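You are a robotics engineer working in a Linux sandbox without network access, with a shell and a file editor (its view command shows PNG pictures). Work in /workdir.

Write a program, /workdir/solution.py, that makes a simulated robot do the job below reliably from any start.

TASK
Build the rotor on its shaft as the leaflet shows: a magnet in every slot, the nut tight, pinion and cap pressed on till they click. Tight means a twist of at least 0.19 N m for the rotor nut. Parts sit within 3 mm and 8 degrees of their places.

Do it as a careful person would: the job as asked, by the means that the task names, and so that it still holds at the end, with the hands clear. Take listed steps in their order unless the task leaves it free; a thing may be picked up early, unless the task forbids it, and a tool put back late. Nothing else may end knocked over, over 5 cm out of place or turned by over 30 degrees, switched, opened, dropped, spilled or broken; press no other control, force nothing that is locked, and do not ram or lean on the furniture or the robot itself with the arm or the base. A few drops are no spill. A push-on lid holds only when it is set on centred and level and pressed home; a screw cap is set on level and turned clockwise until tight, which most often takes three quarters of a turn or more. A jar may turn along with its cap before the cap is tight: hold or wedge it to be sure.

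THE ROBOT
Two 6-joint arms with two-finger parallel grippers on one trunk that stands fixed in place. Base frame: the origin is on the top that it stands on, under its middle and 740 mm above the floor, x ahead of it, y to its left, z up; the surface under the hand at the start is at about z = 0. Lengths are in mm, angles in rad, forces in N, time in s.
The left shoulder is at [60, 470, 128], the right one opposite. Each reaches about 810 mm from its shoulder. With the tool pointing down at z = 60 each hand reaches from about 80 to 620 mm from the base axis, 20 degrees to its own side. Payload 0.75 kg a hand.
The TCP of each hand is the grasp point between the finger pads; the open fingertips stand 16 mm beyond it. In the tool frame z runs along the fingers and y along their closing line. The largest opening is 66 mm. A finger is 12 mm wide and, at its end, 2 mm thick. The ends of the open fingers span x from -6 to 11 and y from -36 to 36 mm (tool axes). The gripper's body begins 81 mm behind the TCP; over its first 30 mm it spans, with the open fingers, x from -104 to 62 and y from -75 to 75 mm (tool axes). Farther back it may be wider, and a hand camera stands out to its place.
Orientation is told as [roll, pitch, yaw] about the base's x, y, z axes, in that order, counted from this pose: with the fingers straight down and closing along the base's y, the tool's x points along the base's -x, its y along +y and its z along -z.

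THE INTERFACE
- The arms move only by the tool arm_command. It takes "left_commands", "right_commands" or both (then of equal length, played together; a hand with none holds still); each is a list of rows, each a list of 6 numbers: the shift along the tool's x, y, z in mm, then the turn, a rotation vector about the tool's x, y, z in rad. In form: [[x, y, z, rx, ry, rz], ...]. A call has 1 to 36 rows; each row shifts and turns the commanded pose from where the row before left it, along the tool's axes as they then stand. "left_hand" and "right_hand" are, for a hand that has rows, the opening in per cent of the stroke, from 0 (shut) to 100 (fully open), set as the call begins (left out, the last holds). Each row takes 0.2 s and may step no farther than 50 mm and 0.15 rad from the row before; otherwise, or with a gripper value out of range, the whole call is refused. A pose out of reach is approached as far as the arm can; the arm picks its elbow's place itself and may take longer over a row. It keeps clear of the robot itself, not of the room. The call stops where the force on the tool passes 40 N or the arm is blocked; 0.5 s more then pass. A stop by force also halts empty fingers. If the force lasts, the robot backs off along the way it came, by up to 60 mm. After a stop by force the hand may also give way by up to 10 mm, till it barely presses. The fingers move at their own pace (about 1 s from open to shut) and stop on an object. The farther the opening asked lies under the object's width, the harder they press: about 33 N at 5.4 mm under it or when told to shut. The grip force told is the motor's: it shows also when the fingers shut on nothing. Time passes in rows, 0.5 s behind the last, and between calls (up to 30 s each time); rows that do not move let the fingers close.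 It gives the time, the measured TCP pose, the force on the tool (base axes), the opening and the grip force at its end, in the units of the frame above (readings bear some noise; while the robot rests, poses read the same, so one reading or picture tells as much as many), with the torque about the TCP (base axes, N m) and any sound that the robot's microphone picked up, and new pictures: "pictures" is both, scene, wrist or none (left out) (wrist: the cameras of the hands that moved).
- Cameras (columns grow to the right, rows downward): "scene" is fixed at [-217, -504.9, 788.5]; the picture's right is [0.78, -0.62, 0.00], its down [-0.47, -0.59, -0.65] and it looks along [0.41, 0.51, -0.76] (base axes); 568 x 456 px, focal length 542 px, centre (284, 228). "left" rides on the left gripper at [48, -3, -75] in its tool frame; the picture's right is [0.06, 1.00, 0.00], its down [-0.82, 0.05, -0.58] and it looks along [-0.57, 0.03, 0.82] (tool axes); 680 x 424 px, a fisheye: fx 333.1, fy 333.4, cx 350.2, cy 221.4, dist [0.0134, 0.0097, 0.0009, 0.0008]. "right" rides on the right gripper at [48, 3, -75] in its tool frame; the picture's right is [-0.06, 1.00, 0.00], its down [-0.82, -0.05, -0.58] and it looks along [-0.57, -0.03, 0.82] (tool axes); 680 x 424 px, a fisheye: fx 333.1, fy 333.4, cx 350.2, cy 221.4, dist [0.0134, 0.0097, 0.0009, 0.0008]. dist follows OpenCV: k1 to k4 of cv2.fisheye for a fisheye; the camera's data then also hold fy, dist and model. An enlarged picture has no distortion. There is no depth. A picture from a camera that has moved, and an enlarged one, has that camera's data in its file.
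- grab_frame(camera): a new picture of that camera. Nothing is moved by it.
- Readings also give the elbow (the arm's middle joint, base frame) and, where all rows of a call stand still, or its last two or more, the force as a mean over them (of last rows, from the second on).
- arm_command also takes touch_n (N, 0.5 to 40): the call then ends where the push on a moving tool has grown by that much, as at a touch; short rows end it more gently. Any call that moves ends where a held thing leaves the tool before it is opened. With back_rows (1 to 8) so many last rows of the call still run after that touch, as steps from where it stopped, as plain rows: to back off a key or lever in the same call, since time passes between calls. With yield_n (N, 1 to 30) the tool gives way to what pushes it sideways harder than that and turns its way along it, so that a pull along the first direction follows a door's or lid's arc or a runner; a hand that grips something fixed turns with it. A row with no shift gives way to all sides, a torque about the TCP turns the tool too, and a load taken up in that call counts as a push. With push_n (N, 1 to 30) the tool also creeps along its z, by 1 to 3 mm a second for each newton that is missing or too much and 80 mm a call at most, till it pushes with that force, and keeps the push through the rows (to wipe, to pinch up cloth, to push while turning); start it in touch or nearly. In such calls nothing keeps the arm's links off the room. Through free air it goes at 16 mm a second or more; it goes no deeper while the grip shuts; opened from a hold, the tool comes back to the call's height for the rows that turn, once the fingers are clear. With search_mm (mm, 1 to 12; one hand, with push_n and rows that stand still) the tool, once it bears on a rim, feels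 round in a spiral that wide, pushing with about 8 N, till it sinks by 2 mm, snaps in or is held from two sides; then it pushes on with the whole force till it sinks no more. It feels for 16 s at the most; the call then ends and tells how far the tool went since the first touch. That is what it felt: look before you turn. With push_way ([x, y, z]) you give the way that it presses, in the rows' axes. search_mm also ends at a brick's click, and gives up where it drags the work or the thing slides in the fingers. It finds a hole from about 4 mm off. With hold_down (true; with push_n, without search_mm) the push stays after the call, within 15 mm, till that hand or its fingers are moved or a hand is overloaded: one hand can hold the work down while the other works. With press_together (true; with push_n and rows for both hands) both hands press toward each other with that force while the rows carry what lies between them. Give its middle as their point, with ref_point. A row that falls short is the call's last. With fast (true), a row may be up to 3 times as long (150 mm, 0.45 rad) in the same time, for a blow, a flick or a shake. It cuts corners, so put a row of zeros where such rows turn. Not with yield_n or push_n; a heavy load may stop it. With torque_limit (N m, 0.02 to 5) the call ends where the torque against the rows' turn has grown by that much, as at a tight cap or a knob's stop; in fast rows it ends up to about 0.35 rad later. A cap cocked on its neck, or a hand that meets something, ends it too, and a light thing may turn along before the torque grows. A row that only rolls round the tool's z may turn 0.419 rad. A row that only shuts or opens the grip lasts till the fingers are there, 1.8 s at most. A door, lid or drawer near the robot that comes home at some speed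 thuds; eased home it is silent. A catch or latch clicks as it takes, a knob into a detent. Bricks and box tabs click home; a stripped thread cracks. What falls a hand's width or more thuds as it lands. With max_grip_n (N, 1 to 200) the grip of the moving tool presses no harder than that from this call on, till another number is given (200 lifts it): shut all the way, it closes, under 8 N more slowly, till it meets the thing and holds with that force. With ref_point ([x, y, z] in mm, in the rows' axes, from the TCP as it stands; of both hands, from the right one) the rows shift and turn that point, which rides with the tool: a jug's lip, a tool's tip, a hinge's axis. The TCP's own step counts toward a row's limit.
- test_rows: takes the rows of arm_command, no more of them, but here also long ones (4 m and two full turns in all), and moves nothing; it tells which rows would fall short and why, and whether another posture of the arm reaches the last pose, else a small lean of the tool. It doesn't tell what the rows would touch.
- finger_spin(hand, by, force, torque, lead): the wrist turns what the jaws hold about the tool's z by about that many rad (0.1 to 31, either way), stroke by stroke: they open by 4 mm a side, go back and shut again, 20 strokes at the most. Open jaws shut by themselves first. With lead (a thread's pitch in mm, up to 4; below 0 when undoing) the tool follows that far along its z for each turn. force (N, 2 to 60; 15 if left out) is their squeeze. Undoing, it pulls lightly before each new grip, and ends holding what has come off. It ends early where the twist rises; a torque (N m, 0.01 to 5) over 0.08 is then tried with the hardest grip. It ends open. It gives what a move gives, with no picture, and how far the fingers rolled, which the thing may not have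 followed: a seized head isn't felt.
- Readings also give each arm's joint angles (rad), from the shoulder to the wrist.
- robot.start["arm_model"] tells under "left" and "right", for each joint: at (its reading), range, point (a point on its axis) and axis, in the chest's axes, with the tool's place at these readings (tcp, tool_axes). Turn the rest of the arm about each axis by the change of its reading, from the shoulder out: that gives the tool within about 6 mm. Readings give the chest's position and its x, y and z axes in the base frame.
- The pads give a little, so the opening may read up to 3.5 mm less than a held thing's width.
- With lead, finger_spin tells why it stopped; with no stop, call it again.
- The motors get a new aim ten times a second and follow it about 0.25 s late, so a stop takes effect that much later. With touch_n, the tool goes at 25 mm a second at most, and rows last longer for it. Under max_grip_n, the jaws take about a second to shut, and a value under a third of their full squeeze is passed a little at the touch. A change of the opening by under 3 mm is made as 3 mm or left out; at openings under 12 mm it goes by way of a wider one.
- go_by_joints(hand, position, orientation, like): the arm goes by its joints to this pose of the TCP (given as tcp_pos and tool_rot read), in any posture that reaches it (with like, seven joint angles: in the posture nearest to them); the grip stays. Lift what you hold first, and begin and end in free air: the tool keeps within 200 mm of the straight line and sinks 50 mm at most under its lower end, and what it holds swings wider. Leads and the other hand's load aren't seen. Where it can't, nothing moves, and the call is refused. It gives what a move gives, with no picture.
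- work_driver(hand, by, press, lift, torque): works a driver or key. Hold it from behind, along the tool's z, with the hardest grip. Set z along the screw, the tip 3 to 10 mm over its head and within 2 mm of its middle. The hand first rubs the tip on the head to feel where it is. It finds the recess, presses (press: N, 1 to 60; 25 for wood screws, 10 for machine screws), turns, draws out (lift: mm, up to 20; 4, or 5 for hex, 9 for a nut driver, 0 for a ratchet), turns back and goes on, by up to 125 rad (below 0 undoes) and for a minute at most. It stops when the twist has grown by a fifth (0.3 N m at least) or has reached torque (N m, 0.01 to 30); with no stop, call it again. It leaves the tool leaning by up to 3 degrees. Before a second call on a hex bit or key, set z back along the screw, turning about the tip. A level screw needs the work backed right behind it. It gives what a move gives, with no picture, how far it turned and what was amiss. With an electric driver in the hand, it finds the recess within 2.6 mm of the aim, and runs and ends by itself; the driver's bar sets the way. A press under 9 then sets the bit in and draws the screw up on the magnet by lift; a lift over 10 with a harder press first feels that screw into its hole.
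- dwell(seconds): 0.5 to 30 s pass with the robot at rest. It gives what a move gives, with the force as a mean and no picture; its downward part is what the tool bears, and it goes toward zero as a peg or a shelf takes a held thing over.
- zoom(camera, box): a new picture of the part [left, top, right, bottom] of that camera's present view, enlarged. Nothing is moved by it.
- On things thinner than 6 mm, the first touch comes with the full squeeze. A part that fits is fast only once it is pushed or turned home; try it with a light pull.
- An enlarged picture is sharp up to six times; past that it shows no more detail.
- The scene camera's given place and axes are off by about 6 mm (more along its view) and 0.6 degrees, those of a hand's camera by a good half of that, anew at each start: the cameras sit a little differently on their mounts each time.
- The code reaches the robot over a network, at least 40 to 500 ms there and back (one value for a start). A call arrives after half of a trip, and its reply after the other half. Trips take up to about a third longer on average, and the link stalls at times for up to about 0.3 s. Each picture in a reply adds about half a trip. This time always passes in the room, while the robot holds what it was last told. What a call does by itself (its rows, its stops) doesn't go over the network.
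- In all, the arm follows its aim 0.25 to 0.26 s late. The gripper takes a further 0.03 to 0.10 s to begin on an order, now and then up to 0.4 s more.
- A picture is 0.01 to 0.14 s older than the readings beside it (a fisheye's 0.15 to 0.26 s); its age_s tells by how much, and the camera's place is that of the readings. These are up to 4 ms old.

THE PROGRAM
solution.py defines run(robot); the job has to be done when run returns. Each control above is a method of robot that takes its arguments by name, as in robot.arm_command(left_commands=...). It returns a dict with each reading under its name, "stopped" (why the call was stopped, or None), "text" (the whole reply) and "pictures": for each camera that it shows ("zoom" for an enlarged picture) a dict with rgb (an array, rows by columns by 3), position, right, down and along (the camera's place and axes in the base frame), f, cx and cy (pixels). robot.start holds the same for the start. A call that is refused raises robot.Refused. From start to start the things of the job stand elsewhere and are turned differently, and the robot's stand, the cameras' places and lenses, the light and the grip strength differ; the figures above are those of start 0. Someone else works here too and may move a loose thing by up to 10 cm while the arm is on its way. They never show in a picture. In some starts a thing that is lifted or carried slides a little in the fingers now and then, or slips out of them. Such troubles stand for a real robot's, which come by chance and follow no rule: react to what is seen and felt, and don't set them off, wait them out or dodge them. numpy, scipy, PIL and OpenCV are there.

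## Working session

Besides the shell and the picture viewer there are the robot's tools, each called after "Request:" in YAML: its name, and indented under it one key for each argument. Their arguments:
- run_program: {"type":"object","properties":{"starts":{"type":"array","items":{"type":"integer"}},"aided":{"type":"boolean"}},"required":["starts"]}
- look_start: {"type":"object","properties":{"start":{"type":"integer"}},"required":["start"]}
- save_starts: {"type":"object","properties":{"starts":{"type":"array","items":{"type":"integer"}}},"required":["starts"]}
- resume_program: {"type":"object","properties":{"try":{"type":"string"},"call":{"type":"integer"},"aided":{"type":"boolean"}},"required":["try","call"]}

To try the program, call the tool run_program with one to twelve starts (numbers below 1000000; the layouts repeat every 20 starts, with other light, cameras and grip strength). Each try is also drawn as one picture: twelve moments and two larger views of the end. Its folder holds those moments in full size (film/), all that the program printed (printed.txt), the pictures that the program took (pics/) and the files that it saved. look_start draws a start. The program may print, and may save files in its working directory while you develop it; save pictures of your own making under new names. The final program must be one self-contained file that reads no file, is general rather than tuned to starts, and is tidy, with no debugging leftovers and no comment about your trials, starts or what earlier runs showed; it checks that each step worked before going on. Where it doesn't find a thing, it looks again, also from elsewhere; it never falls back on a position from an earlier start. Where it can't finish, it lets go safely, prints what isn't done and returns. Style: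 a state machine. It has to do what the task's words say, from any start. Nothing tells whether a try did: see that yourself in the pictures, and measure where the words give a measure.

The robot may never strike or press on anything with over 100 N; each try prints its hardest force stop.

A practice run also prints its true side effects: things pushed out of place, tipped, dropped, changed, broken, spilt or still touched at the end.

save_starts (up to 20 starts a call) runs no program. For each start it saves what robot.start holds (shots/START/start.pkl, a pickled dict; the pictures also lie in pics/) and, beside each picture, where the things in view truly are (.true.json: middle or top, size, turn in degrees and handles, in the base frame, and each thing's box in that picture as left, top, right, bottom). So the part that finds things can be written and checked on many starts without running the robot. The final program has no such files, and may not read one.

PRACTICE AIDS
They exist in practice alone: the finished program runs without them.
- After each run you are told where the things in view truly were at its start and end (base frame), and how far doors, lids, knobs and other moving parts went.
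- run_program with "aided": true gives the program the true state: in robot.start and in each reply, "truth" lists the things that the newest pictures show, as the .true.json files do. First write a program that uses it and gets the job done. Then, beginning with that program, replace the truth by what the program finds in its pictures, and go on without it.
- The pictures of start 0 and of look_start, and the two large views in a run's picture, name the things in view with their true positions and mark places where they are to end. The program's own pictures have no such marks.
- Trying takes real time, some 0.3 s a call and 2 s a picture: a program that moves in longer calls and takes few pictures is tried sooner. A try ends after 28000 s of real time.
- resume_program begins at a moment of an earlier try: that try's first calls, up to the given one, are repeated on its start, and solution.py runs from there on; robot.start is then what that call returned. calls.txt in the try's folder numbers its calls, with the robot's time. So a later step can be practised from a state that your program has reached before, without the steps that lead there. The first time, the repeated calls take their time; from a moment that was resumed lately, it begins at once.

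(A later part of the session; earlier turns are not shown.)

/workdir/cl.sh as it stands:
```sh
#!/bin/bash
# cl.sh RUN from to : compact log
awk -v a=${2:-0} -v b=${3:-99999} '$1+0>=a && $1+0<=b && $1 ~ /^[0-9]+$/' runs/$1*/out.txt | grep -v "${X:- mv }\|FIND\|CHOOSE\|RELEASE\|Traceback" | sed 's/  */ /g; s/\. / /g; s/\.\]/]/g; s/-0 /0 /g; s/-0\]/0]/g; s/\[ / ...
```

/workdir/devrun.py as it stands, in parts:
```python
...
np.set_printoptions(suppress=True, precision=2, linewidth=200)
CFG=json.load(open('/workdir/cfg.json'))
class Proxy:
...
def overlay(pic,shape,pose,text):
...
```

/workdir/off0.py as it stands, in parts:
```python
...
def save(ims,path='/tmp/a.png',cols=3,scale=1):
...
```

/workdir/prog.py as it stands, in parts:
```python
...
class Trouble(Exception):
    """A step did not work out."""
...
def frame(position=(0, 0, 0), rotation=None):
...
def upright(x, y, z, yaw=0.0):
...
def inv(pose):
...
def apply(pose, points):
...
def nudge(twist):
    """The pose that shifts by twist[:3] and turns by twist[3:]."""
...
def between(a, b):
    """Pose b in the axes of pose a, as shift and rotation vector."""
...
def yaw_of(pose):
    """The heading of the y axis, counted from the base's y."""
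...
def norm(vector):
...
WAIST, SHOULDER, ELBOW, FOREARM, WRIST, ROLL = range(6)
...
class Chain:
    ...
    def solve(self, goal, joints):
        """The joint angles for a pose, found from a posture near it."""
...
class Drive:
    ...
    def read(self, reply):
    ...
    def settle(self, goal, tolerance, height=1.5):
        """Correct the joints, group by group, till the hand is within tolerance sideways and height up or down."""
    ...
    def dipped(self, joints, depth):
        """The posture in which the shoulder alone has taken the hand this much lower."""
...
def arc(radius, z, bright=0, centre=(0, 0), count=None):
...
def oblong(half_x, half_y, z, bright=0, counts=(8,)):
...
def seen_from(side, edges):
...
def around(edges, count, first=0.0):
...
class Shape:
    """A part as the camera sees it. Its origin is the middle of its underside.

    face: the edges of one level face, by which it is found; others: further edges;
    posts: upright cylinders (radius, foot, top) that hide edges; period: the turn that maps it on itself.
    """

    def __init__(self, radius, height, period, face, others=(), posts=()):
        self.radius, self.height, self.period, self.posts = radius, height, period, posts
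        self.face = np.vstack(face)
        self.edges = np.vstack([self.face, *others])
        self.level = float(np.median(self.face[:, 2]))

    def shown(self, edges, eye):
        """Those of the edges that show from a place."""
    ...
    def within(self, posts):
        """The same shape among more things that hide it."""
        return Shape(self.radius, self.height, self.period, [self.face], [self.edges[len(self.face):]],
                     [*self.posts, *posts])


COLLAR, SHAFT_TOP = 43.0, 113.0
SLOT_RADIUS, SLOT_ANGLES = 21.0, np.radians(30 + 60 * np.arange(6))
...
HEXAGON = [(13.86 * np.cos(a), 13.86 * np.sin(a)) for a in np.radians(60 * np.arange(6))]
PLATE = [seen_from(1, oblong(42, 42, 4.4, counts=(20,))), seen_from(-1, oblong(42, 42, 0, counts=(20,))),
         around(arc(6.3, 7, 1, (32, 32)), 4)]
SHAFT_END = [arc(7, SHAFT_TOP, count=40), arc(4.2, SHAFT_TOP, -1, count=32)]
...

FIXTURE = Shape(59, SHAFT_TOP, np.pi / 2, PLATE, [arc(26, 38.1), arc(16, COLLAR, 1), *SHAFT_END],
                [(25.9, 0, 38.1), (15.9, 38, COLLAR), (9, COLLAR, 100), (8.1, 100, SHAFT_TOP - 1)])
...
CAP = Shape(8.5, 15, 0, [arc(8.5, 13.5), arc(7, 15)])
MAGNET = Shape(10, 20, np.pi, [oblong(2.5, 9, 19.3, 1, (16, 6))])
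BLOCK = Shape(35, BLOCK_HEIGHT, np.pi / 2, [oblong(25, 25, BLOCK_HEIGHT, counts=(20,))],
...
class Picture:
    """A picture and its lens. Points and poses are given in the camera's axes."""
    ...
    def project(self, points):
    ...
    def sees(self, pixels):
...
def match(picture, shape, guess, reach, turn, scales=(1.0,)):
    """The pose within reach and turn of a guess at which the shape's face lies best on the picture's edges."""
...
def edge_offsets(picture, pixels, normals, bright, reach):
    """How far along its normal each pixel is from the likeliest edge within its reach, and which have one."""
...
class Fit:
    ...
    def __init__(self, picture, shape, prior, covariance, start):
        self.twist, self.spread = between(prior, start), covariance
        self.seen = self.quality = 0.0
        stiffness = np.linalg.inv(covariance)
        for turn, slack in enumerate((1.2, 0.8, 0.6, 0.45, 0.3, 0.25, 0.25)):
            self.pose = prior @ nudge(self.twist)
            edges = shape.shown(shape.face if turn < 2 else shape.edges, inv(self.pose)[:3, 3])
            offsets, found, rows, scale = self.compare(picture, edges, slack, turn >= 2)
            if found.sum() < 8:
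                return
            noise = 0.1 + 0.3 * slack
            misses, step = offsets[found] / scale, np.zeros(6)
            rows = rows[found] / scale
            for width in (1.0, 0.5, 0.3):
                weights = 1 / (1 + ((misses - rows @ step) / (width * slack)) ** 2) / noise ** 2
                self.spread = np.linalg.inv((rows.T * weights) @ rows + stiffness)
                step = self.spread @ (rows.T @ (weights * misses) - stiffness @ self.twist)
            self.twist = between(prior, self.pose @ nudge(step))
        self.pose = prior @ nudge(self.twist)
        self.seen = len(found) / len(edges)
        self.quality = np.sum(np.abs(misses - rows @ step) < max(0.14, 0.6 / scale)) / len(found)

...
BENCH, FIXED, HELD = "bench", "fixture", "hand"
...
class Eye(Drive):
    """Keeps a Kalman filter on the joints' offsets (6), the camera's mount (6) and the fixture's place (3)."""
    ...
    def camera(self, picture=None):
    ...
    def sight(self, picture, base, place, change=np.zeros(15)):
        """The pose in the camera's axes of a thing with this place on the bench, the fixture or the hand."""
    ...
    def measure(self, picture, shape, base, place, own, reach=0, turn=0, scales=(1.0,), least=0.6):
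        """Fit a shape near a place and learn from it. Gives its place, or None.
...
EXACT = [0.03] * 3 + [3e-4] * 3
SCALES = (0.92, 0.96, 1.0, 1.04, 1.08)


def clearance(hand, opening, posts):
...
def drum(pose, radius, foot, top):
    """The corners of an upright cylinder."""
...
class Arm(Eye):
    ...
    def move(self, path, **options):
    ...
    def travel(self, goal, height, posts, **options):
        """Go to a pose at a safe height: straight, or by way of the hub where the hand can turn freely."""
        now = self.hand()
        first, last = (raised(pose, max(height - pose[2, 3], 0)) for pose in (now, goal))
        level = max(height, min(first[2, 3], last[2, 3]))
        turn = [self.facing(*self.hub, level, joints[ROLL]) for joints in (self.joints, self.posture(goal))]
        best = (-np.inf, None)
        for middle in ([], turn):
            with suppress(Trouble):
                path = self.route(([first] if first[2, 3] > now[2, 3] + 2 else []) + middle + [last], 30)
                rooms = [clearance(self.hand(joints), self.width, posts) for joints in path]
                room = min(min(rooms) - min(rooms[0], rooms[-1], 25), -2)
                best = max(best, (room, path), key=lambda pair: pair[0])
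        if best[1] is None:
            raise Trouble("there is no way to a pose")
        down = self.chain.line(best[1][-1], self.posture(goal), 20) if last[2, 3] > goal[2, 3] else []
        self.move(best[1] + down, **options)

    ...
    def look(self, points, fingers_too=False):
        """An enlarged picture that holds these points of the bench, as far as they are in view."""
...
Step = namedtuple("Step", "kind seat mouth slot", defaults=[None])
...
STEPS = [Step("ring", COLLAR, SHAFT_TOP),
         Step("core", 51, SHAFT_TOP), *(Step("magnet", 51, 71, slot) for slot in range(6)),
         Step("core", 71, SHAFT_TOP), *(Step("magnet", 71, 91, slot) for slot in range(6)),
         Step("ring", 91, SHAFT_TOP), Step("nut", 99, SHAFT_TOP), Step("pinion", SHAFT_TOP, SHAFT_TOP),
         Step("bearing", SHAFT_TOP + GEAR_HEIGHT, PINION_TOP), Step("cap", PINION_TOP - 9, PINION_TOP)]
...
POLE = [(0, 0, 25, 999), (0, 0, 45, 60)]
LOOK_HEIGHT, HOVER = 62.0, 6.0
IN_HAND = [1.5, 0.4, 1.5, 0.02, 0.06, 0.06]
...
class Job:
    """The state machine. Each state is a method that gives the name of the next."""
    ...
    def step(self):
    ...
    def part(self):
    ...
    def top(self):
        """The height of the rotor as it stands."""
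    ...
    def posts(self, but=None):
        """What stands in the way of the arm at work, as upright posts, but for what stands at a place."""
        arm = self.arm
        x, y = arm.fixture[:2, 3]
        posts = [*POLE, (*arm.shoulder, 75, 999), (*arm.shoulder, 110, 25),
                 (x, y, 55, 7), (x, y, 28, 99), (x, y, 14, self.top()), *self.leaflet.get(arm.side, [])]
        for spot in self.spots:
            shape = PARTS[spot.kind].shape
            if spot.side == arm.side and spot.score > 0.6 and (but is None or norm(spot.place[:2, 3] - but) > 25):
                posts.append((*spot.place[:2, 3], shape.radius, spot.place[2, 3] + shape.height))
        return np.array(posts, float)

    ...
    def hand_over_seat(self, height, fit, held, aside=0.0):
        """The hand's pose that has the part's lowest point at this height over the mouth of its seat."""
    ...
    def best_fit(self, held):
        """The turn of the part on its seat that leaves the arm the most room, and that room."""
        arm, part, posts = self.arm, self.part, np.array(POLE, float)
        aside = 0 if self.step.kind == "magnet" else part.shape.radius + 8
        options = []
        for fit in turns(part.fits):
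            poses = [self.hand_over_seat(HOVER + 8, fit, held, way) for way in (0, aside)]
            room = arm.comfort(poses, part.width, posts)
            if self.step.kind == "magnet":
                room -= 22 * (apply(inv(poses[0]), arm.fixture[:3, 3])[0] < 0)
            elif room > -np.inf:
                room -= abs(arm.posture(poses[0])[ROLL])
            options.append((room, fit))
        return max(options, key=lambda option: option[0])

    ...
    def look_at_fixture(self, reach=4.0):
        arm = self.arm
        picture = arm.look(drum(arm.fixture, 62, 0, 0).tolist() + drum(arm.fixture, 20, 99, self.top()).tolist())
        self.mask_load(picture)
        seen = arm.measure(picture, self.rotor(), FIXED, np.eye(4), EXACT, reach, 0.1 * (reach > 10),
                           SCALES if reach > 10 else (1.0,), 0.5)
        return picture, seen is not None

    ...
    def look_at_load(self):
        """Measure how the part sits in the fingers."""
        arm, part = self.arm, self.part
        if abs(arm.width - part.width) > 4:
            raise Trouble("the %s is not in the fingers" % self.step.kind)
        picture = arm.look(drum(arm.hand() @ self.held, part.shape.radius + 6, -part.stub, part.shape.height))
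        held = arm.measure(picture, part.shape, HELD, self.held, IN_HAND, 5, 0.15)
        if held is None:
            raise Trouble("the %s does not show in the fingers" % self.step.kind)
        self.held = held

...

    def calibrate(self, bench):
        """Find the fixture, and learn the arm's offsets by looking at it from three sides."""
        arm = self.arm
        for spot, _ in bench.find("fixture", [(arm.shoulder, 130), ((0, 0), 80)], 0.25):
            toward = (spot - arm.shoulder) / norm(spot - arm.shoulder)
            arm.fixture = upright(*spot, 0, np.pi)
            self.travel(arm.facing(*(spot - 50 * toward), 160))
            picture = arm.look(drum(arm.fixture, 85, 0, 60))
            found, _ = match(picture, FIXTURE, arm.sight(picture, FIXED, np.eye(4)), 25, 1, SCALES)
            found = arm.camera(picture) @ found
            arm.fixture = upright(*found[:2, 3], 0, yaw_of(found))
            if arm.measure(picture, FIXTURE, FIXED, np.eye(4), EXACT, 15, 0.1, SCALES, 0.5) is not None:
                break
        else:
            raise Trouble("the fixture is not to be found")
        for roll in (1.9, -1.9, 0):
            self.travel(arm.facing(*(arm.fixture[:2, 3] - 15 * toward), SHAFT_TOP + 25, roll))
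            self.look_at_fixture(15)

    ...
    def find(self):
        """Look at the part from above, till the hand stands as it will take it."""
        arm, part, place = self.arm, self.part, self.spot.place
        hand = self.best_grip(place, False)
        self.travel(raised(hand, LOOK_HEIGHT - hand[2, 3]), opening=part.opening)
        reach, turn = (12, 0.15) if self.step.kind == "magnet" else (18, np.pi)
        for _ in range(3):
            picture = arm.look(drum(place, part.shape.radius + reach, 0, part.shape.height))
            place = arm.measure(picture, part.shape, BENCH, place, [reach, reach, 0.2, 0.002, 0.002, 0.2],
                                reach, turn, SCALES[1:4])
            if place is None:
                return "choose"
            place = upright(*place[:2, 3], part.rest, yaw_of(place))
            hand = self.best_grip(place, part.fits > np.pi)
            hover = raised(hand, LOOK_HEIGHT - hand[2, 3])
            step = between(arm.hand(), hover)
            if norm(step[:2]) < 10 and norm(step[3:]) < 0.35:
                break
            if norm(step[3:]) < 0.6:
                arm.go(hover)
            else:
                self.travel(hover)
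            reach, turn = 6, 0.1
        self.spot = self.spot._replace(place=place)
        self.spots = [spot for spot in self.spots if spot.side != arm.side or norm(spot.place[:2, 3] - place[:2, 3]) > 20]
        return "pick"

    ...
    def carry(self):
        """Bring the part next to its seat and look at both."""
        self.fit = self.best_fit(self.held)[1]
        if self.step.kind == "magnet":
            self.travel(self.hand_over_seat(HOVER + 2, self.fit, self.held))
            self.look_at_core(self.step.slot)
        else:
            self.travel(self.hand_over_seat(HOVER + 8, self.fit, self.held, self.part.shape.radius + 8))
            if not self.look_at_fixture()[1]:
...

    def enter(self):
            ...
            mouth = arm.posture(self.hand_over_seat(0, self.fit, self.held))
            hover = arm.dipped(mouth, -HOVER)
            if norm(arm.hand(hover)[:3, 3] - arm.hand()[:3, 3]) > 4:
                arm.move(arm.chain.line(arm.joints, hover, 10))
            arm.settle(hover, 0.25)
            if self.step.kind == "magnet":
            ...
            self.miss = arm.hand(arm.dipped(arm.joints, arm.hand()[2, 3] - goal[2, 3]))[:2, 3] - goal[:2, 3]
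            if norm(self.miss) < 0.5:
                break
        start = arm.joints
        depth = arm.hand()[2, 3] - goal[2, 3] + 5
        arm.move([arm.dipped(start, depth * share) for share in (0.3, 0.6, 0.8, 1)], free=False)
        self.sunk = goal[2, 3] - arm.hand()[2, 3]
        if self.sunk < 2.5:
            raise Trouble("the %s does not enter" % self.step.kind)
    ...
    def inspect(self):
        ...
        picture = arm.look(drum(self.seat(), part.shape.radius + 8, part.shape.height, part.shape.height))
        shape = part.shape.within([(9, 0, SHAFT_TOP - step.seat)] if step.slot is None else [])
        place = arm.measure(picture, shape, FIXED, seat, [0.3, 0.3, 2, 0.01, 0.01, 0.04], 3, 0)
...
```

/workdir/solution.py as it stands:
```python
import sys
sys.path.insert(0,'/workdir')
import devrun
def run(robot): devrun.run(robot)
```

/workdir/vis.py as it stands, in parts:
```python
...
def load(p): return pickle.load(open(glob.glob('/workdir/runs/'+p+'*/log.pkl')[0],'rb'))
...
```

View /tmp/a.png

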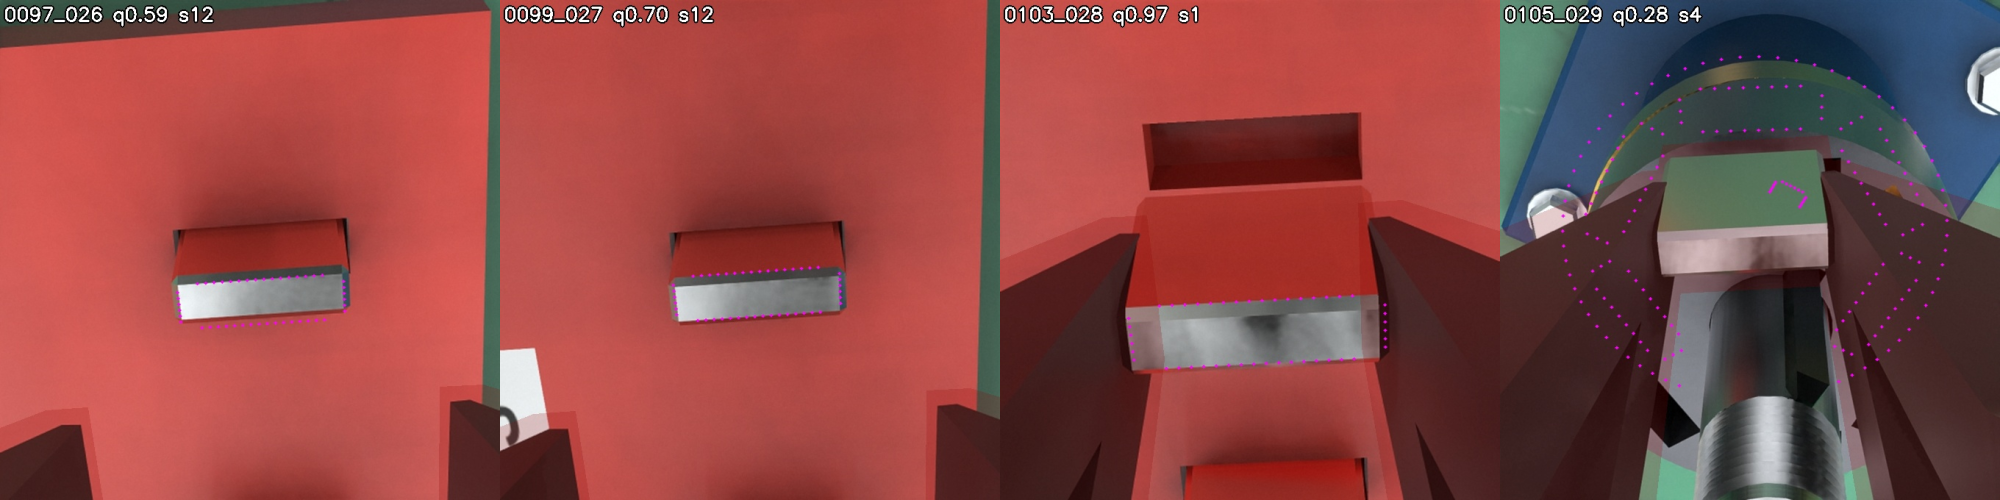

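```bash
cd /workdir && cat > rec.py <<'E'
# offline: saved measurements
import sys,pickle,glob,time; sys.path.insert(0,'/workdir')
import subprocess
from prog import *
import prog
from off0 import save
from devrun import overlay
np.set_printoptions(suppress=True, precision=2, linewidth=200)
def rec(f):
    d=pickle.load(open(f,'rb')); p=Picture.__new__(Picture); p.__dict__.update(d['pic']); p.rgb=cv2.imdecode(d['png'],1); p.clear=cv2.imdecode(d['clear'],0)
    p.smooth=cv2.GaussianBlur(p.rgb.astype(np.float32),(0,0),0.9); d['p']=p; d['f']=f
    e=Eye.__new__(Eye); e.chain=d['chain']; e.side=d['side']; e.joints=p.joints; e.width=d['width']; e.__dict__.update({k:v.copy() for k,v in d['state'].items()}); d['e']=e
    return d
def recs(run,*ns,base=None,radius=None,height=None):
    for f in sorted(glob.glob('/workdir/runs/%s*/m/*.pkl'%run)):
        if ns and int(f[-7:-4]) not in ns: continue
        if base or radius or height:
            d=pickle.load(open(f,'rb'))
            if (base and d['base']!=base) or (radius and d['shape'].radius!=radius) or (height and d['shape'].height!=height): continue
        yield rec(f)
def bundle(items,build,params,slacks=(1.0,0.5,0.3),prior=None):
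    """items: dicts with p,pose; build(params,item)->(list of edge arrays, posts)"""
    from scipy.optimize import least_squares
    names=list(params); x=np.array([params[k] for k in names],float); poses=[d['pose'] for d in items]
    for slack in slacks:
        obs=[]
        for d,T in zip(items,poses):
            G,posts=build(dict(zip(names,x)),d); E=np.vstack(G); gid=np.concatenate([[i]*len(g) for i,g in enumerate(G)])
            sh=Shape(1,1,0,[E],posts=posts); E2=sh.shown(np.c_[E,np.arange(len(E))],inv(T)[:3,3]); idx=E2[:,8].astype(int); p=d['p']
            px=p.project(apply(T,E2[:,:3])); al=p.project(apply(T,E2[:,:3]+.1*E2[:,3:6]))-px; n=al[:,::-1]*[1,-1]/np.linalg.norm(al,axis=1,keepdims=True)
            sc=p.focal[0]/apply(T,E2[:,:3])[:,2]; reach=np.maximum(slack*sc,1.5)
            use=p.sees(px[:,None]+(reach+2)[:,None,None]*n[:,None]*np.array([[-1],[1]])).all(1)
            off,found=edge_offsets(p,px[use],n[use],E2[use,6],reach[use])
            obs.append((idx[use][found],(px[use]+off[:,None]*n[use])[found],n[use][found],sc[use][found],gid[idx[use]],found))
        def res(v,split=False):
            R=[]
            for i,(d,T,(idx,px,n,sc,_,_)) in enumerate(zip(items,poses,obs)):
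                E=np.vstack(build(dict(zip(names,v[:len(x)])),d)[0]); w=v[len(x)+6*i:len(x)+6*i+6]
                R.append(((px-d['p'].project(apply(T@nudge(w),E[idx,:3])))*n).sum(1)/sc)
            if split: return R
            if prior: R+=[between(d['pose'],T@nudge(v[len(x)+6*i:len(x)+6*i+6]))/prior*0.1 for i,(d,T) in enumerate(zip(items,poses))]
            return np.concatenate(R+[(v[:len(x)]-x)*0.01])
        v0=np.r_[x,np.zeros(6*len(items))]; N=[len(o[0]) for o in obs]; S=np.zeros((len(res(v0)),len(v0)),bool); S[:,:len(x)]=1; a=0
        for i,n in enumerate(N): S[a:a+n,len(x)+6*i:len(x)+6*i+6]=1; a+=n
        if prior:
            for i in range(len(N)): S[a:a+6,len(x)+6*i:len(x)+6*i+6]=1; a+=6
        from scipy.optimize._numdiff import approx_derivative,group_columns
        g=group_columns(S); v=v0
        for it in range(5):
            r=res(v); J=approx_derivative(res,v,method='2-point',abs_step=1e-5,sparsity=(S,g)).toarray(); w=1/(1+(r/(0.25*slack))**2); w[sum(N):]=1
            H=(J.T*w)@J; v=v-np.linalg.solve(H,J.T@(w*r))
        R=res(v,True); x=v[:len(x)]; poses=[T@nudge(v[len(x)+6*i:len(x)+6*i+6]) for i,T in enumerate(poses)]
    sd=np.sqrt(np.diag(np.linalg.inv(H)))[:len(x)]*0.08
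    print(' '.join('%s=%.2f(%.2f)'%t for t in zip(names,x,sd)))
    gid=np.concatenate([o[4] for o in obs]); fo=np.concatenate([o[5] for o in obs]); R=np.concatenate(R)
    print(' | '.join('g%d n%d f%.2f ok%.2f'%(g,(gid==g).sum(),fo[gid==g].mean(),(np.abs(R[gid[fo]==g])<.12).sum()/(gid==g).sum()) for g in np.unique(gid)))
    return dict(zip(names,x)),poses
E
cat > /tmp/t1.py <<'E'
import sys; sys.path.insert(0,'/workdir')
from rec import *
I=[d for r in('016','017_start2','017_start3','017_start4') for d in recs(r,radius=59) if d['r'] is not None]
for d in I: d['ring']=len(d['shape'].posts)>4
I=[d for d in I if d['ring']]+[d for d in I if not d['ring']][::2]; print(len(I),sum(d['ring'] for d in I))
def build(k,d):
    G=[seen_from(1,oblong(k['h'],k['h'],k['zt'],counts=(20,))),seen_from(-1,oblong(k['hb'],k['hb'],k['zb'],counts=(20,))),around(arc(k['rw'],k['zw'],1,(k['b'],k['b'])),4),
       arc(k['rp'],k['zp']),arc(k['rc'],k['zc'],1),arc(k['rs'],k['zs'],count=40),arc(k['rh'],k['zs'],-1,count=32)]
    posts=list(FIXTURE.posts); posts[0]=(25.5,0,k['zp']); posts[1]=(15.5,38,k['zc']); posts[2]=(9,k['zc'],100)
    if d['ring']: G+=[arc(28,51)]; posts+=[(27.9,43,51)]
    return G,posts
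k=dict(h=42,zt=4.4,hb=42,zb=0,rw=6.3,zw=7,b=32,rp=26,zp=38.1,rc=16,zc=43,rs=7,zs=113,rh=4.2)
k,poses=bundle(I,build,k,(1.5,0.8,0.4,0.3),[2,2,2,.004,.004,.01])
ims=[]
for j in (0,-3):
    G,posts=build(k,I[j]); ims.append(overlay(I[j]['p'],Shape(1,1,0,G,posts=posts),poses[j],''))
save(ims,'/tmp/a.png',2)
E
time python3 /tmp/t1.py
```

```text
27 7Traceback (most recent call last):
  File "/tmp/t1.py", line 13, in <module>
    k,poses=bundle(I,build,k,(1.5,0.8,0.4,0.3),[2,2,2,.004,.004,.01])
            ~~~~~~^^^^^^^^^^^^^^^^^^^^^^^^^^^^^^^^^^^^^^^^^^^^^^^^^^^
  File "/workdir/rec.py", line 50, in bundle
    r=res(v); J=approx_derivative(res,v,method='2-point',abs_step=1e-5,sparsity=(S,g)).toarray(); w=1/(1+(r/(0.25*slack))**2); w[sum(N):]=1
  File "/workdir/rec.py", line 39, in res
    R.append(((px-d['p'].project(apply(T@nudge(w),E[idx,:3])))*n).sum(1)/sc)
                                                  ~^^^^^^^^
IndexError: index 538 is out of bounds for axis 0 with size 538

real	0m1.937s
user	0m1.769s
sys	0m0.308s
```

View /tmp/a.png

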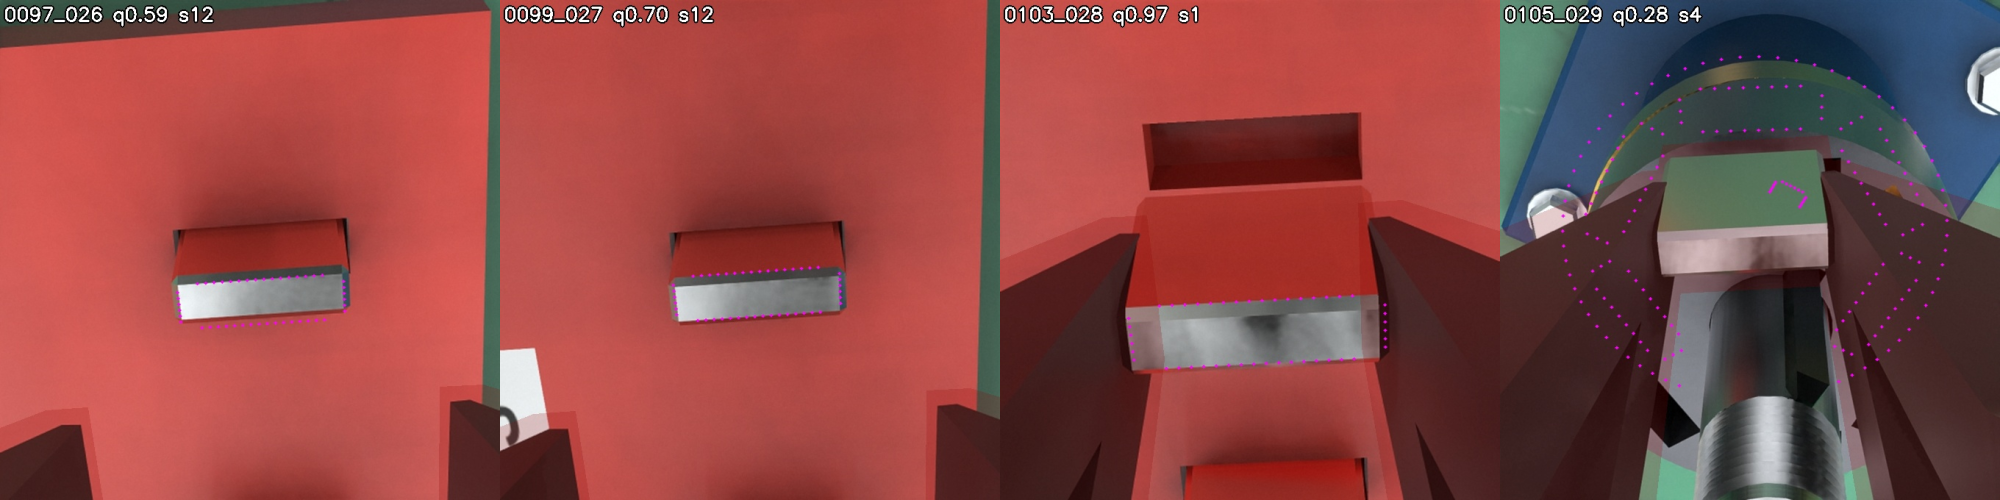

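```bash
cd /workdir && sed -i "s/(k\['b'\],k\['b'\])),4)/(k['b'],k['b']),24),4)/; s/arc(k\['rp'\],k\['zp'\]),arc(k\['rc'\],k\['zc'\],1)/arc(k['rp'],k['zp'],count=72),arc(k['rc'],k['zc'],1,count=64)/" /tmp/t1.py && time python3 /tmp/t1.py
```

```text
27 7
h=41.76(0.06) zt=5.25(0.30) hb=41.73(0.06) zb=0.15(0.30) rw=6.32(0.01) zw=7.78(0.29) b=31.82(0.04) rp=25.84(0.03) zp=38.66(0.25) rc=15.43(0.02) zc=44.74(0.25) rs=6.95(0.01) zs=112.93(0.18) rh=4.18(0.01)
g0 n1174 f1.00 ok1.00 | g1 n380 f1.00 ok1.00 | g2 n1959 f0.99 ok0.84 | g3 n1130 f0.99 ok0.97 | g4 n911 f0.87 ok0.79 | g5 n872 f1.00 ok0.99 | g6 n704 f0.97 ok0.92 | g7 n208 f0.61 ok0.48
real	0m11.017s
user	0m11.812s
sys	0m0.391s
```

```bash
cd /workdir && cat > /tmp/t2.py <<'E'
import sys; sys.path.insert(0,'/workdir')
from rec import *
I=[d for r in('016','017_start2','017_start3','017_start4') for d in recs(r,radius=59) if d['r'] is not None and len(d['shape'].posts)==4][::2]
for d in I: d['pose']=d['pose']@frame((0,0,-2))
def build(k,d):
    G=[seen_from(1,oblong(42,42,k['zt'],counts=(20,))),seen_from(-1,oblong(42,42,k['zb'],counts=(20,))),around(arc(k['rw'],k['zw'],1,(32,32),24),4),
       arc(k['rp'],k['zp'],count=72),arc(k['rc'],46,1,count=64),arc(7,k['zs'],count=40),arc(4.2,k['zs'],-1,count=32)]
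    return G,[(25.5,0,k['zp']),(15.4,40,46),(9,46,102),(8.1,102,114)]
k,poses=bundle(I,build,dict(zt=6.5,zb=1.4,rw=6.35,zw=9,rp=26,zp=40,rc=15.5,zs=115),(1.5,0.8,0.4,0.3),[2,2,2,.004,.004,.01])
I=list(recs('017_start4',26,27,28))
def build(k,d):
    G=[oblong(k['a'],k['b'],20,0,(16,6)),oblong(2.5,9,20-k['c'],0,(16,6))]
    if d['base']=='hand': G+=[seen_from(-1,oblong(2.5,9,k['z'],0,(16,6)))]
    return G,[]
for d in I:
    G,_=build(dict(a=1.95,b=8.45,c=.55,z=.55),dict(base=0)); sh=Shape(10,20,np.pi,G)
    T=d['e'].sight(d['p'],d['base'],d['place']); d['pose'],_=match(d['p'],sh,T,12,0.1,np.arange(.92,1.09,.02)); print(between(T,d['pose']))
k,poses=bundle(I,build,dict(a=1.95,b=8.45,c=.55,z=.55),(0.3,0.2,0.15),[2,2,2,.004,.004,.03])
save([overlay(d['p'],Shape(1,1,0,build(k,d)[0]),T,'')[200:600,100:600] for d,T in zip(I,poses)],'/tmp/a.png',3)
E
python3 /tmp/t2.py; X=see ./cl.sh 017_start3 72 | grep mv | cut -c1-100;  X=see ./cl.sh 017_start4 76 92 | cut -c1-100
```

```text
zt=6.36(0.03) zb=1.35(0.05) rw=6.36(0.00) zw=8.90(0.03) rp=26.00(0.00) zp=39.89(0.02) rc=15.52(0.00) zs=114.55(0.03)
g0 n920 f1.00 ok1.00 | g1 n360 f1.00 ok0.98 | g2 n1633 f0.99 ok0.82 | g3 n1130 f0.99 ok0.97 | g4 n912 f0.87 ok0.79 | g5 n752 f1.00 ok0.99 | g6 n608 f0.99 ok0.94
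[ 0.7   0.41 -2.62  0.    0.    0.  ]
[ 0.95  0.43 -2.64  0.    0.    0.  ]
[-9.26  1.33 -7.4   0.    0.    0.  ]
a=1.82(0.01) b=8.30(0.02) c=0.73(0.04) z=0.55(8.00)
g0 n132 f0.83 ok0.83 | g1 n132 f0.92 ok0.81 | g2 n16 f0.00 ok0.00
 73 166.1 mv l 7 way [0 1 1 0 -1 0] miss [0 -2 -1 -3 -1 3] [0.7 -0.5 0.8] 
 75 170.0 mv l 5 way [0 -1 -1 0 1 0] miss [-1 1 -2 3 0 -8] [0 -0.8 0.2] 
 77 174.1 mv l 11 way [0 1 1 0 -1 0] miss [2 -3 7 -5 -2 4] [-0.2 1.4 -0.9] 
 80 177.0 mv l 5 way [-1 1 -1 1 1 -1] miss [1 0 -2 0 5 -2] [-0.5 0.3 0.6] 
 81 178.6 mv l 1 way [-1 0 1 -1 -1 0] miss [1 -1 -2 -1 3 0] [-0.1 0 0.8] 
 83 181.2 mv l 4 way [0 1 0 0 0 0] miss [0 -6 -1 -1 3 -1] [0.4 0.4 3 ] 
 76 178.5 PICK 1 core
 77 182.8 mv l 7 way [0 1 1 0 -1 0] miss [5 0 -1 -2 -4 5] [0.1 -1.8 0.4] 
 78 184.7 mv l 1 way [-1 0 1 1 1 0] miss [-1 1 -1 -1 -1 -3] [0.6 -0.4 0.2] 
 80 189.2 mv l 5 way [0 -1 -1 0 1 0] miss [4 1 -1 -3 -2 8] [0.1 -0.7 -0.1] 
 81 189.2 CARRY 1 core
 82 195.4 mv l 18 way [0 1 1 0 -1 0] miss [1 1 -1 -2 1 4] [0 -0.1 -0.3] 
 84 195.4 ENTER 1 core
 85 199.4 mv l 5 way [-1 1 -1 0 1 -1] miss [-1 -1 1 -2 0 -3] [0.6 0.6 -0.1] 
 86 201.3 mv l 1 way [1 0 -1 1 0 0] miss [-1 1 -7 1 0 -1] [0.7 -1.6 1.7] 
 87 203.2 mv l 1 way [0 0 1 0 -1 0] miss [1 -1 -5 -1 3 1] [0.1 -0.7 2 ] 
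 88 205.0 mv l 1 way [0 0 1 0 -1 0] miss [1 0 -5 -1 6 1] [-0.2 -0.2 1.8] 
 90 208.1 mv l 4 way [0 1 0 0 0 0] miss [1 -3 -1 -6 0 1] [1.1 -0.2 1.6] 
 90 208.1 = miss [-0.26 -0.19]
 90 208.1 = sunk 3.457
 90 208.1 LOWER 1 core
 91 212.4 mv l 13 way [-1 1 1 1 -1 1] miss [0 -1 -3 -2 3 -3] [0.8 -0.2 1.6] 
 91 212.4 = short 1.539
 92 213.6 INSPECT 1 core
```

```bash
cd /workdir && cat > ed.py <<'E'
# tiny edit helper
def ed(name,*pairs):
    import glob
    p=glob.glob('/workdir/src/%s_*.py'%name)[0]; s=open(p).read()
    for a,b in zip(pairs[::2],pairs[1::2]):
        if isinstance(a,tuple):
            i=s.index(a[0]); j=s.index(a[1],i+1) if a[1] else len(s); s=s[:i]+b+s[j:]
        else:
            assert s.count(a)==1,(s.count(a),a); s=s.replace(a,b)
    open(p,'w').write(s)
E
python3 - <<'E'
from ed import ed
ed('c',"COLLAR, SHAFT_TOP = 43.0, 113.0","COLLAR, SHAFT_TOP = 46.0, 114.6",
"42, 4.4, counts","42, 6.4, counts","42, 0, counts","42, 1.4, counts","arc(6.3, 7, 1,","arc(6.35, 8.9, 1,",
("FIXTURE = Shape","RING = "),'''FIXTURE = Shape(59, SHAFT_TOP, np.pi / 2, PLATE, [arc(26, 39.9), arc(15.5, COLLAR, 1), *SHAFT_END],
                [(25.9, 0, 39.9), (15.4, 40, COLLAR), (9, COLLAR, 102), (8.1, 102, SHAFT_TOP - 1)])
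''',
("MAGNET = Shape","BLOCK = "),'''MAGNET = Shape(10, 20, np.pi, [oblong(1.8, 8.3, 20, 0, (16, 6)), oblong(2.5, 9, 19.3, 0, (16, 6))],
               [seen_from(-1, oblong(2.5, 9, 0.7, 0, (16, 6)))], grain=0.3)
''',
'''    posts: upright cylinders (radius, foot, top) that hide edges; period: the turn that maps it on itself.
''','''    posts: upright cylinders (radius, foot, top) that hide edges; period: the turn that maps it on itself;
    grain: how close its edges lie to each other.
''',
'''others=(), posts=()):
        self.radius, self.height, self.period, self.posts = radius, height, period, posts''','''others=(), posts=(), grain=1.2):
        self.radius, self.height, self.period, self.posts, self.grain = radius, height, period, posts, grain''',
"[*self.posts, *posts])","[*self.posts, *posts], self.grain)",
)
ed('d',"        for turn, slack in enumerate((1.2, 0.8, 0.6, 0.45, 0.3, 0.25, 0.25)):\n","        for turn, slack in enumerate(np.minimum((1.2, 0.8, 0.6, 0.45, 0.3, 0.25, 0.25), shape.grain)):\n")
ed('h',
'''         Step("core", 51, SHAFT_TOP), *(Step("magnet", 51, 71, slot) for slot in range(6)),
         Step("core", 71, SHAFT_TOP), *(Step("magnet", 71, 91, slot) for slot in range(6)),
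         Step("ring", 91, SHAFT_TOP), Step("nut", 99, SHAFT_TOP)''','''         Step("core", 54, SHAFT_TOP), *(Step("magnet", 54, 74, slot) for slot in range(6)),
         Step("core", 74, SHAFT_TOP), *(Step("magnet", 74, 94, slot) for slot in range(6)),
         Step("ring", 94, SHAFT_TOP), Step("nut", 102, SHAFT_TOP)''',
"(x, y, 55, 7), (x, y, 28, 99)","(x, y, 55, 9), (x, y, 28, 102)",
"LOOK_HEIGHT, HOVER = 62.0, 6.0","LOOK_HEIGHT = 62.0\nLEANS = sorted(((a, b) for a in (0, -0.07, 0.07) for b in (0, -0.07, 0.07)), key=norm)",
"self.hand_over_seat(HOVER + 8, fit, held, way)","self.hand_over_seat(16, fit, held, way)",
"self.hand_over_seat(HOVER + 2, self.fit, self.held)","self.hand_over_seat(16, self.fit, self.held)",
"self.hand_over_seat(HOVER + 8, self.fit, self.held,","self.hand_over_seat(14, self.fit, self.held,",
"arm.dipped(mouth, -HOVER)",'arm.dipped(mouth, -16 if self.step.kind == "magnet" else -6)',
"arm.settle(hover, 0.25)","arm.settle(hover, 0.33, 2.0)","norm(self.miss) < 0.5","norm(self.miss) < 0.6",
'''goal[2, 3] + 5
        arm.move([arm.dipped(start, depth * share) for share in (0.3, 0.6, 0.8, 1)], free=False)''','''goal[2, 3]
        arm.move([arm.dipped(start, d) for d in (depth / 2, depth - 1, depth + 2, depth + 5, depth + 9)], free=False)''',
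"if self.sunk < 2.5:","if self.sunk < 3.5:",
("            picture = arm.look(drum(arm.fixture, 85, 0, 60))","        for roll in"),'''            picture = arm.look(drum(arm.fixture, 85, 0, 60))
            if any(self.lock_on(picture, lean) for lean in LEANS):
                break
        else:
            raise Trouble("the fixture is not to be found")
''',
"    def calibrate(self, bench):",'''    def lock_on(self, picture, lean):
        """Try to fit the fixture, with a guess at how far the hand leans from its readings."""
        arm = self.arm
        arm.offsets[[FOREARM, WRIST]] = lean
        found, _ = match(picture, FIXTURE, arm.sight(picture, FIXED, np.eye(4)), 30, 1, SCALES[::2])
        found = arm.camera(picture) @ found
        arm.fixture = upright(*found[:2, 3], 0, yaw_of(found))
        return arm.measure(picture, FIXTURE, FIXED, np.eye(4), EXACT, 15, 0.1, SCALES, 0.7) is not None

    def calibrate(self, bench):''',
'''            place = arm.measure(picture, part.shape, BENCH, place, [reach, reach, 0.2, 0.002, 0.002, 0.2],
                                reach, turn, SCALES[1:4])''','''            shape = part.shape.within([(20, 0, 8)] if self.step.kind == "magnet" else [])
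            place = arm.measure(picture, shape, BENCH, place, [reach, reach, 0.4, 0.003, 0.003, 0.2],
                                reach, turn, FINE_SCALES)''',
"IN_HAND, 5, 0.15)","IN_HAND, 5, 0.15, FINE_SCALES[1:4])",
"shape = part.shape.within([(9, 0, SHAFT_TOP - step.seat)] if step.slot is None else [])","shape = part.shape.within([(9, 0, SHAFT_TOP - step.seat)] if step.slot is None else [(20, 0, 8)])",
"drum(arm.fixture, 20, 99, self.top())","drum(arm.fixture, 20, 102, self.top())",
)
ed('g',"SCALES = (0.92, 0.96, 1.0, 1.04, 1.08)\n","SCALES = (0.92, 0.96, 1.0, 1.04, 1.08)\nFINE_SCALES = (0.96, 0.98, 1.0, 1.02, 1.04)\n")
E
python3 build.py stop=choose,5 moves=1 && cat > /tmp/t1.py <<'E'
import sys; sys.path.insert(0,'/workdir')
from rec import *
d=next(recs('017_start1',2)); j=Job.__new__(Job); j.arm=d['e']
for l in LEANS:
    t=time.time(); r=j.lock_on(d['p'],l); print(l,r,time.time()-t)
    if r: print(j.arm.offsets*1e3); break
E
python3 /tmp/t1.py
```

```text
(0, 0) True 0.1548478603363037
[  1.79 -11.91  15.33 -43.39  63.8   -0.99]
```

Request:
run_program:
  starts: [21,22]

```text
start 21: the program ran to its end; ended at 250 s after 125 calls; force stops 0; side effects: ipm magnet is still touched; picture: runs/018_start21/film.png
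truly, at the start (base frame, mm): brass end ring middle [40.0, 95.0, 4.0], turned -160.0 degrees; brass end ring middle [41.0, 322.0, 4.0], turned 154.0 degrees; slotted rotor core middle [153.0, 143.0, 10.0], turned -172.0 degrees; slotted rotor core middle [251.0, 319.0, 10.0], turned -179.0 degrees; rotor magnet middle [63.0, -90.0, 16.0], turned -81.0 degrees; rotor magnet middle [68.0, -126.0, 16.0], turned -81.0 degrees; rotor magnet middle [73.0, -161.0, 16.0], turned -81.0 degrees; rotor magnet middle [79.0, -197.0, 16.0], turned -81.0 degrees; rotor magnet middle [84.0, -233.0, 16.0], turned -81.0 degrees; rotor magnet middle [89.0, -268.0, 16.0], turned -81.0 degrees; rotor magnet middle [128.0, -80.0, 16.0], turned -81.0 degrees; rotor magnet middle [133.0, -116.0, 16.0], turned -81.0 degrees; rotor magnet middle [138.0, -152.0, 16.0], turned -81.0 degrees; rotor magnet middle [144.0, -187.0, 16.0], turned -81.0 degrees; rotor magnet middle [149.0, -223.0, 16.0], turned -81.0 degrees; rotor magnet middle [154.0, -259.0, 16.0], turned -81.0 degrees
truly, at the end (base frame, mm): brass end ring middle [40.0, 95.0, 4.0], turned -160.0 degrees; brass end ring middle [201.0, 40.0, 50.0], turned 179.0 degrees; slotted rotor core middle [200.0, 40.0, 64.0], turned 179.0 degrees; slotted rotor core middle [251.0, 319.0, 10.0], turned -179.0 degrees; rotor magnet middle [63.0, -90.0, 16.0], turned -81.0 degrees; rotor magnet middle [68.0, -126.0, 16.0], turned -81.0 degrees; rotor magnet middle [73.0, -162.0, 16.0], turned -81.0 degrees; rotor magnet middle [79.0, -197.0, 16.0], turned -81.0 degrees; rotor magnet middle [200.0, 22.0, 84.0], turned -91.0 degrees; rotor magnet middle [182.0, 30.0, 64.0], turned -150.0 degrees; rotor magnet middle [128.0, -80.0,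 16.0], turned -81.0 degrees; rotor magnet middle [133.0, -116.0, 16.0], turned -81.0 degrees; rotor magnet middle [139.0, -152.0, 16.0], turned -81.0 degrees; rotor magnet middle [144.0, -187.0, 16.0], turned -81.0 degrees; rotor magnet middle [149.0, -223.0, 16.0], turned -81.0 degrees; rotor magnet middle [155.0, -259.0, 16.0], turned -81.0 degrees
crash Trouble('the magnet does not enter')

start 22: the program ran to its end; ended at 313 s after 134 calls; force stops 0; side effects: ipm magnet is still touched; picture: runs/018_start22/film.png
truly, at the start (base frame, mm): brass end ring middle [16.0, 126.0, 4.0], turned -161.0 degrees; brass end ring middle [83.0, 298.0, 4.0], turned 138.0 degrees; slotted rotor core middle [178.0, 178.0, 10.0], turned 161.0 degrees; slotted rotor core middle [177.0, 312.0, 10.0], turned 176.0 degrees; rotor magnet middle [118.0, -85.0, 16.0], turned -103.0 degrees; rotor magnet middle [110.0, -120.0, 16.0], turned -103.0 degrees; rotor magnet middle [102.0, -155.0, 16.0], turned -103.0 degrees; rotor magnet middle [94.0, -190.0, 16.0], turned -103.0 degrees; rotor magnet middle [86.0, -225.0, 16.0], turned -103.0 degrees; rotor magnet middle [78.0, -261.0, 16.0], turned -103.0 degrees; rotor magnet middle [182.0, -100.0, 16.0], turned -103.0 degrees; rotor magnet middle [174.0, -135.0, 16.0], turned -103.0 degrees; rotor magnet middle [166.0, -170.0, 16.0], turned -103.0 degrees; rotor magnet middle [158.0, -205.0, 16.0], turned -103.0 degrees; rotor magnet middle [150.0, -240.0, 16.0], turned -103.0 degrees; rotor magnet middle [142.0, -275.0, 16.0], turned -103.0 degrees
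truly, at the end (base frame, mm): brass end ring middle [16.0, 126.0, 4.0], turned -161.0 degrees; brass end ring middle [200.0, 40.0, 50.0], turned -180.0 degrees; slotted rotor core middle [200.0, 40.0, 64.0], turned 180.0 degrees; slotted rotor core middle [177.0, 312.0, 10.0], turned 176.0 degrees; rotor magnet middle [118.0, -85.0, 16.0], turned -103.0 degrees; rotor magnet middle [110.0, -120.0, 16.0], turned -103.0 degrees; rotor magnet middle [102.0, -155.0, 16.0], turned -103.0 degrees; rotor magnet middle [94.0, -190.0, 16.0], turned -103.0 degrees; rotor magnet middle [199.0, 20.0, 82.0], turned -90.0 degrees; rotor magnet middle [182.0, 29.0, 64.0], turned -150.0 degrees; rotor magnet middle [182.0, -100.0, 16.0], turned -103.0 degrees; rotor magnet middle [174.0, -135.0, 16.0], turned -103.0 degrees; rotor magnet middle [166.0, -170.0, 16.0], turned -103.0 degrees; rotor magnet middle [158.0, -205.0, 16.0], turned -103.0 degrees; rotor magnet middle [150.0, -240.0, 16.0], turned -103.0 degrees; rotor magnet middle [142.0, -275.0, 16.0], turned -103.0 degrees
crash Trouble('the magnet does not enter')
```

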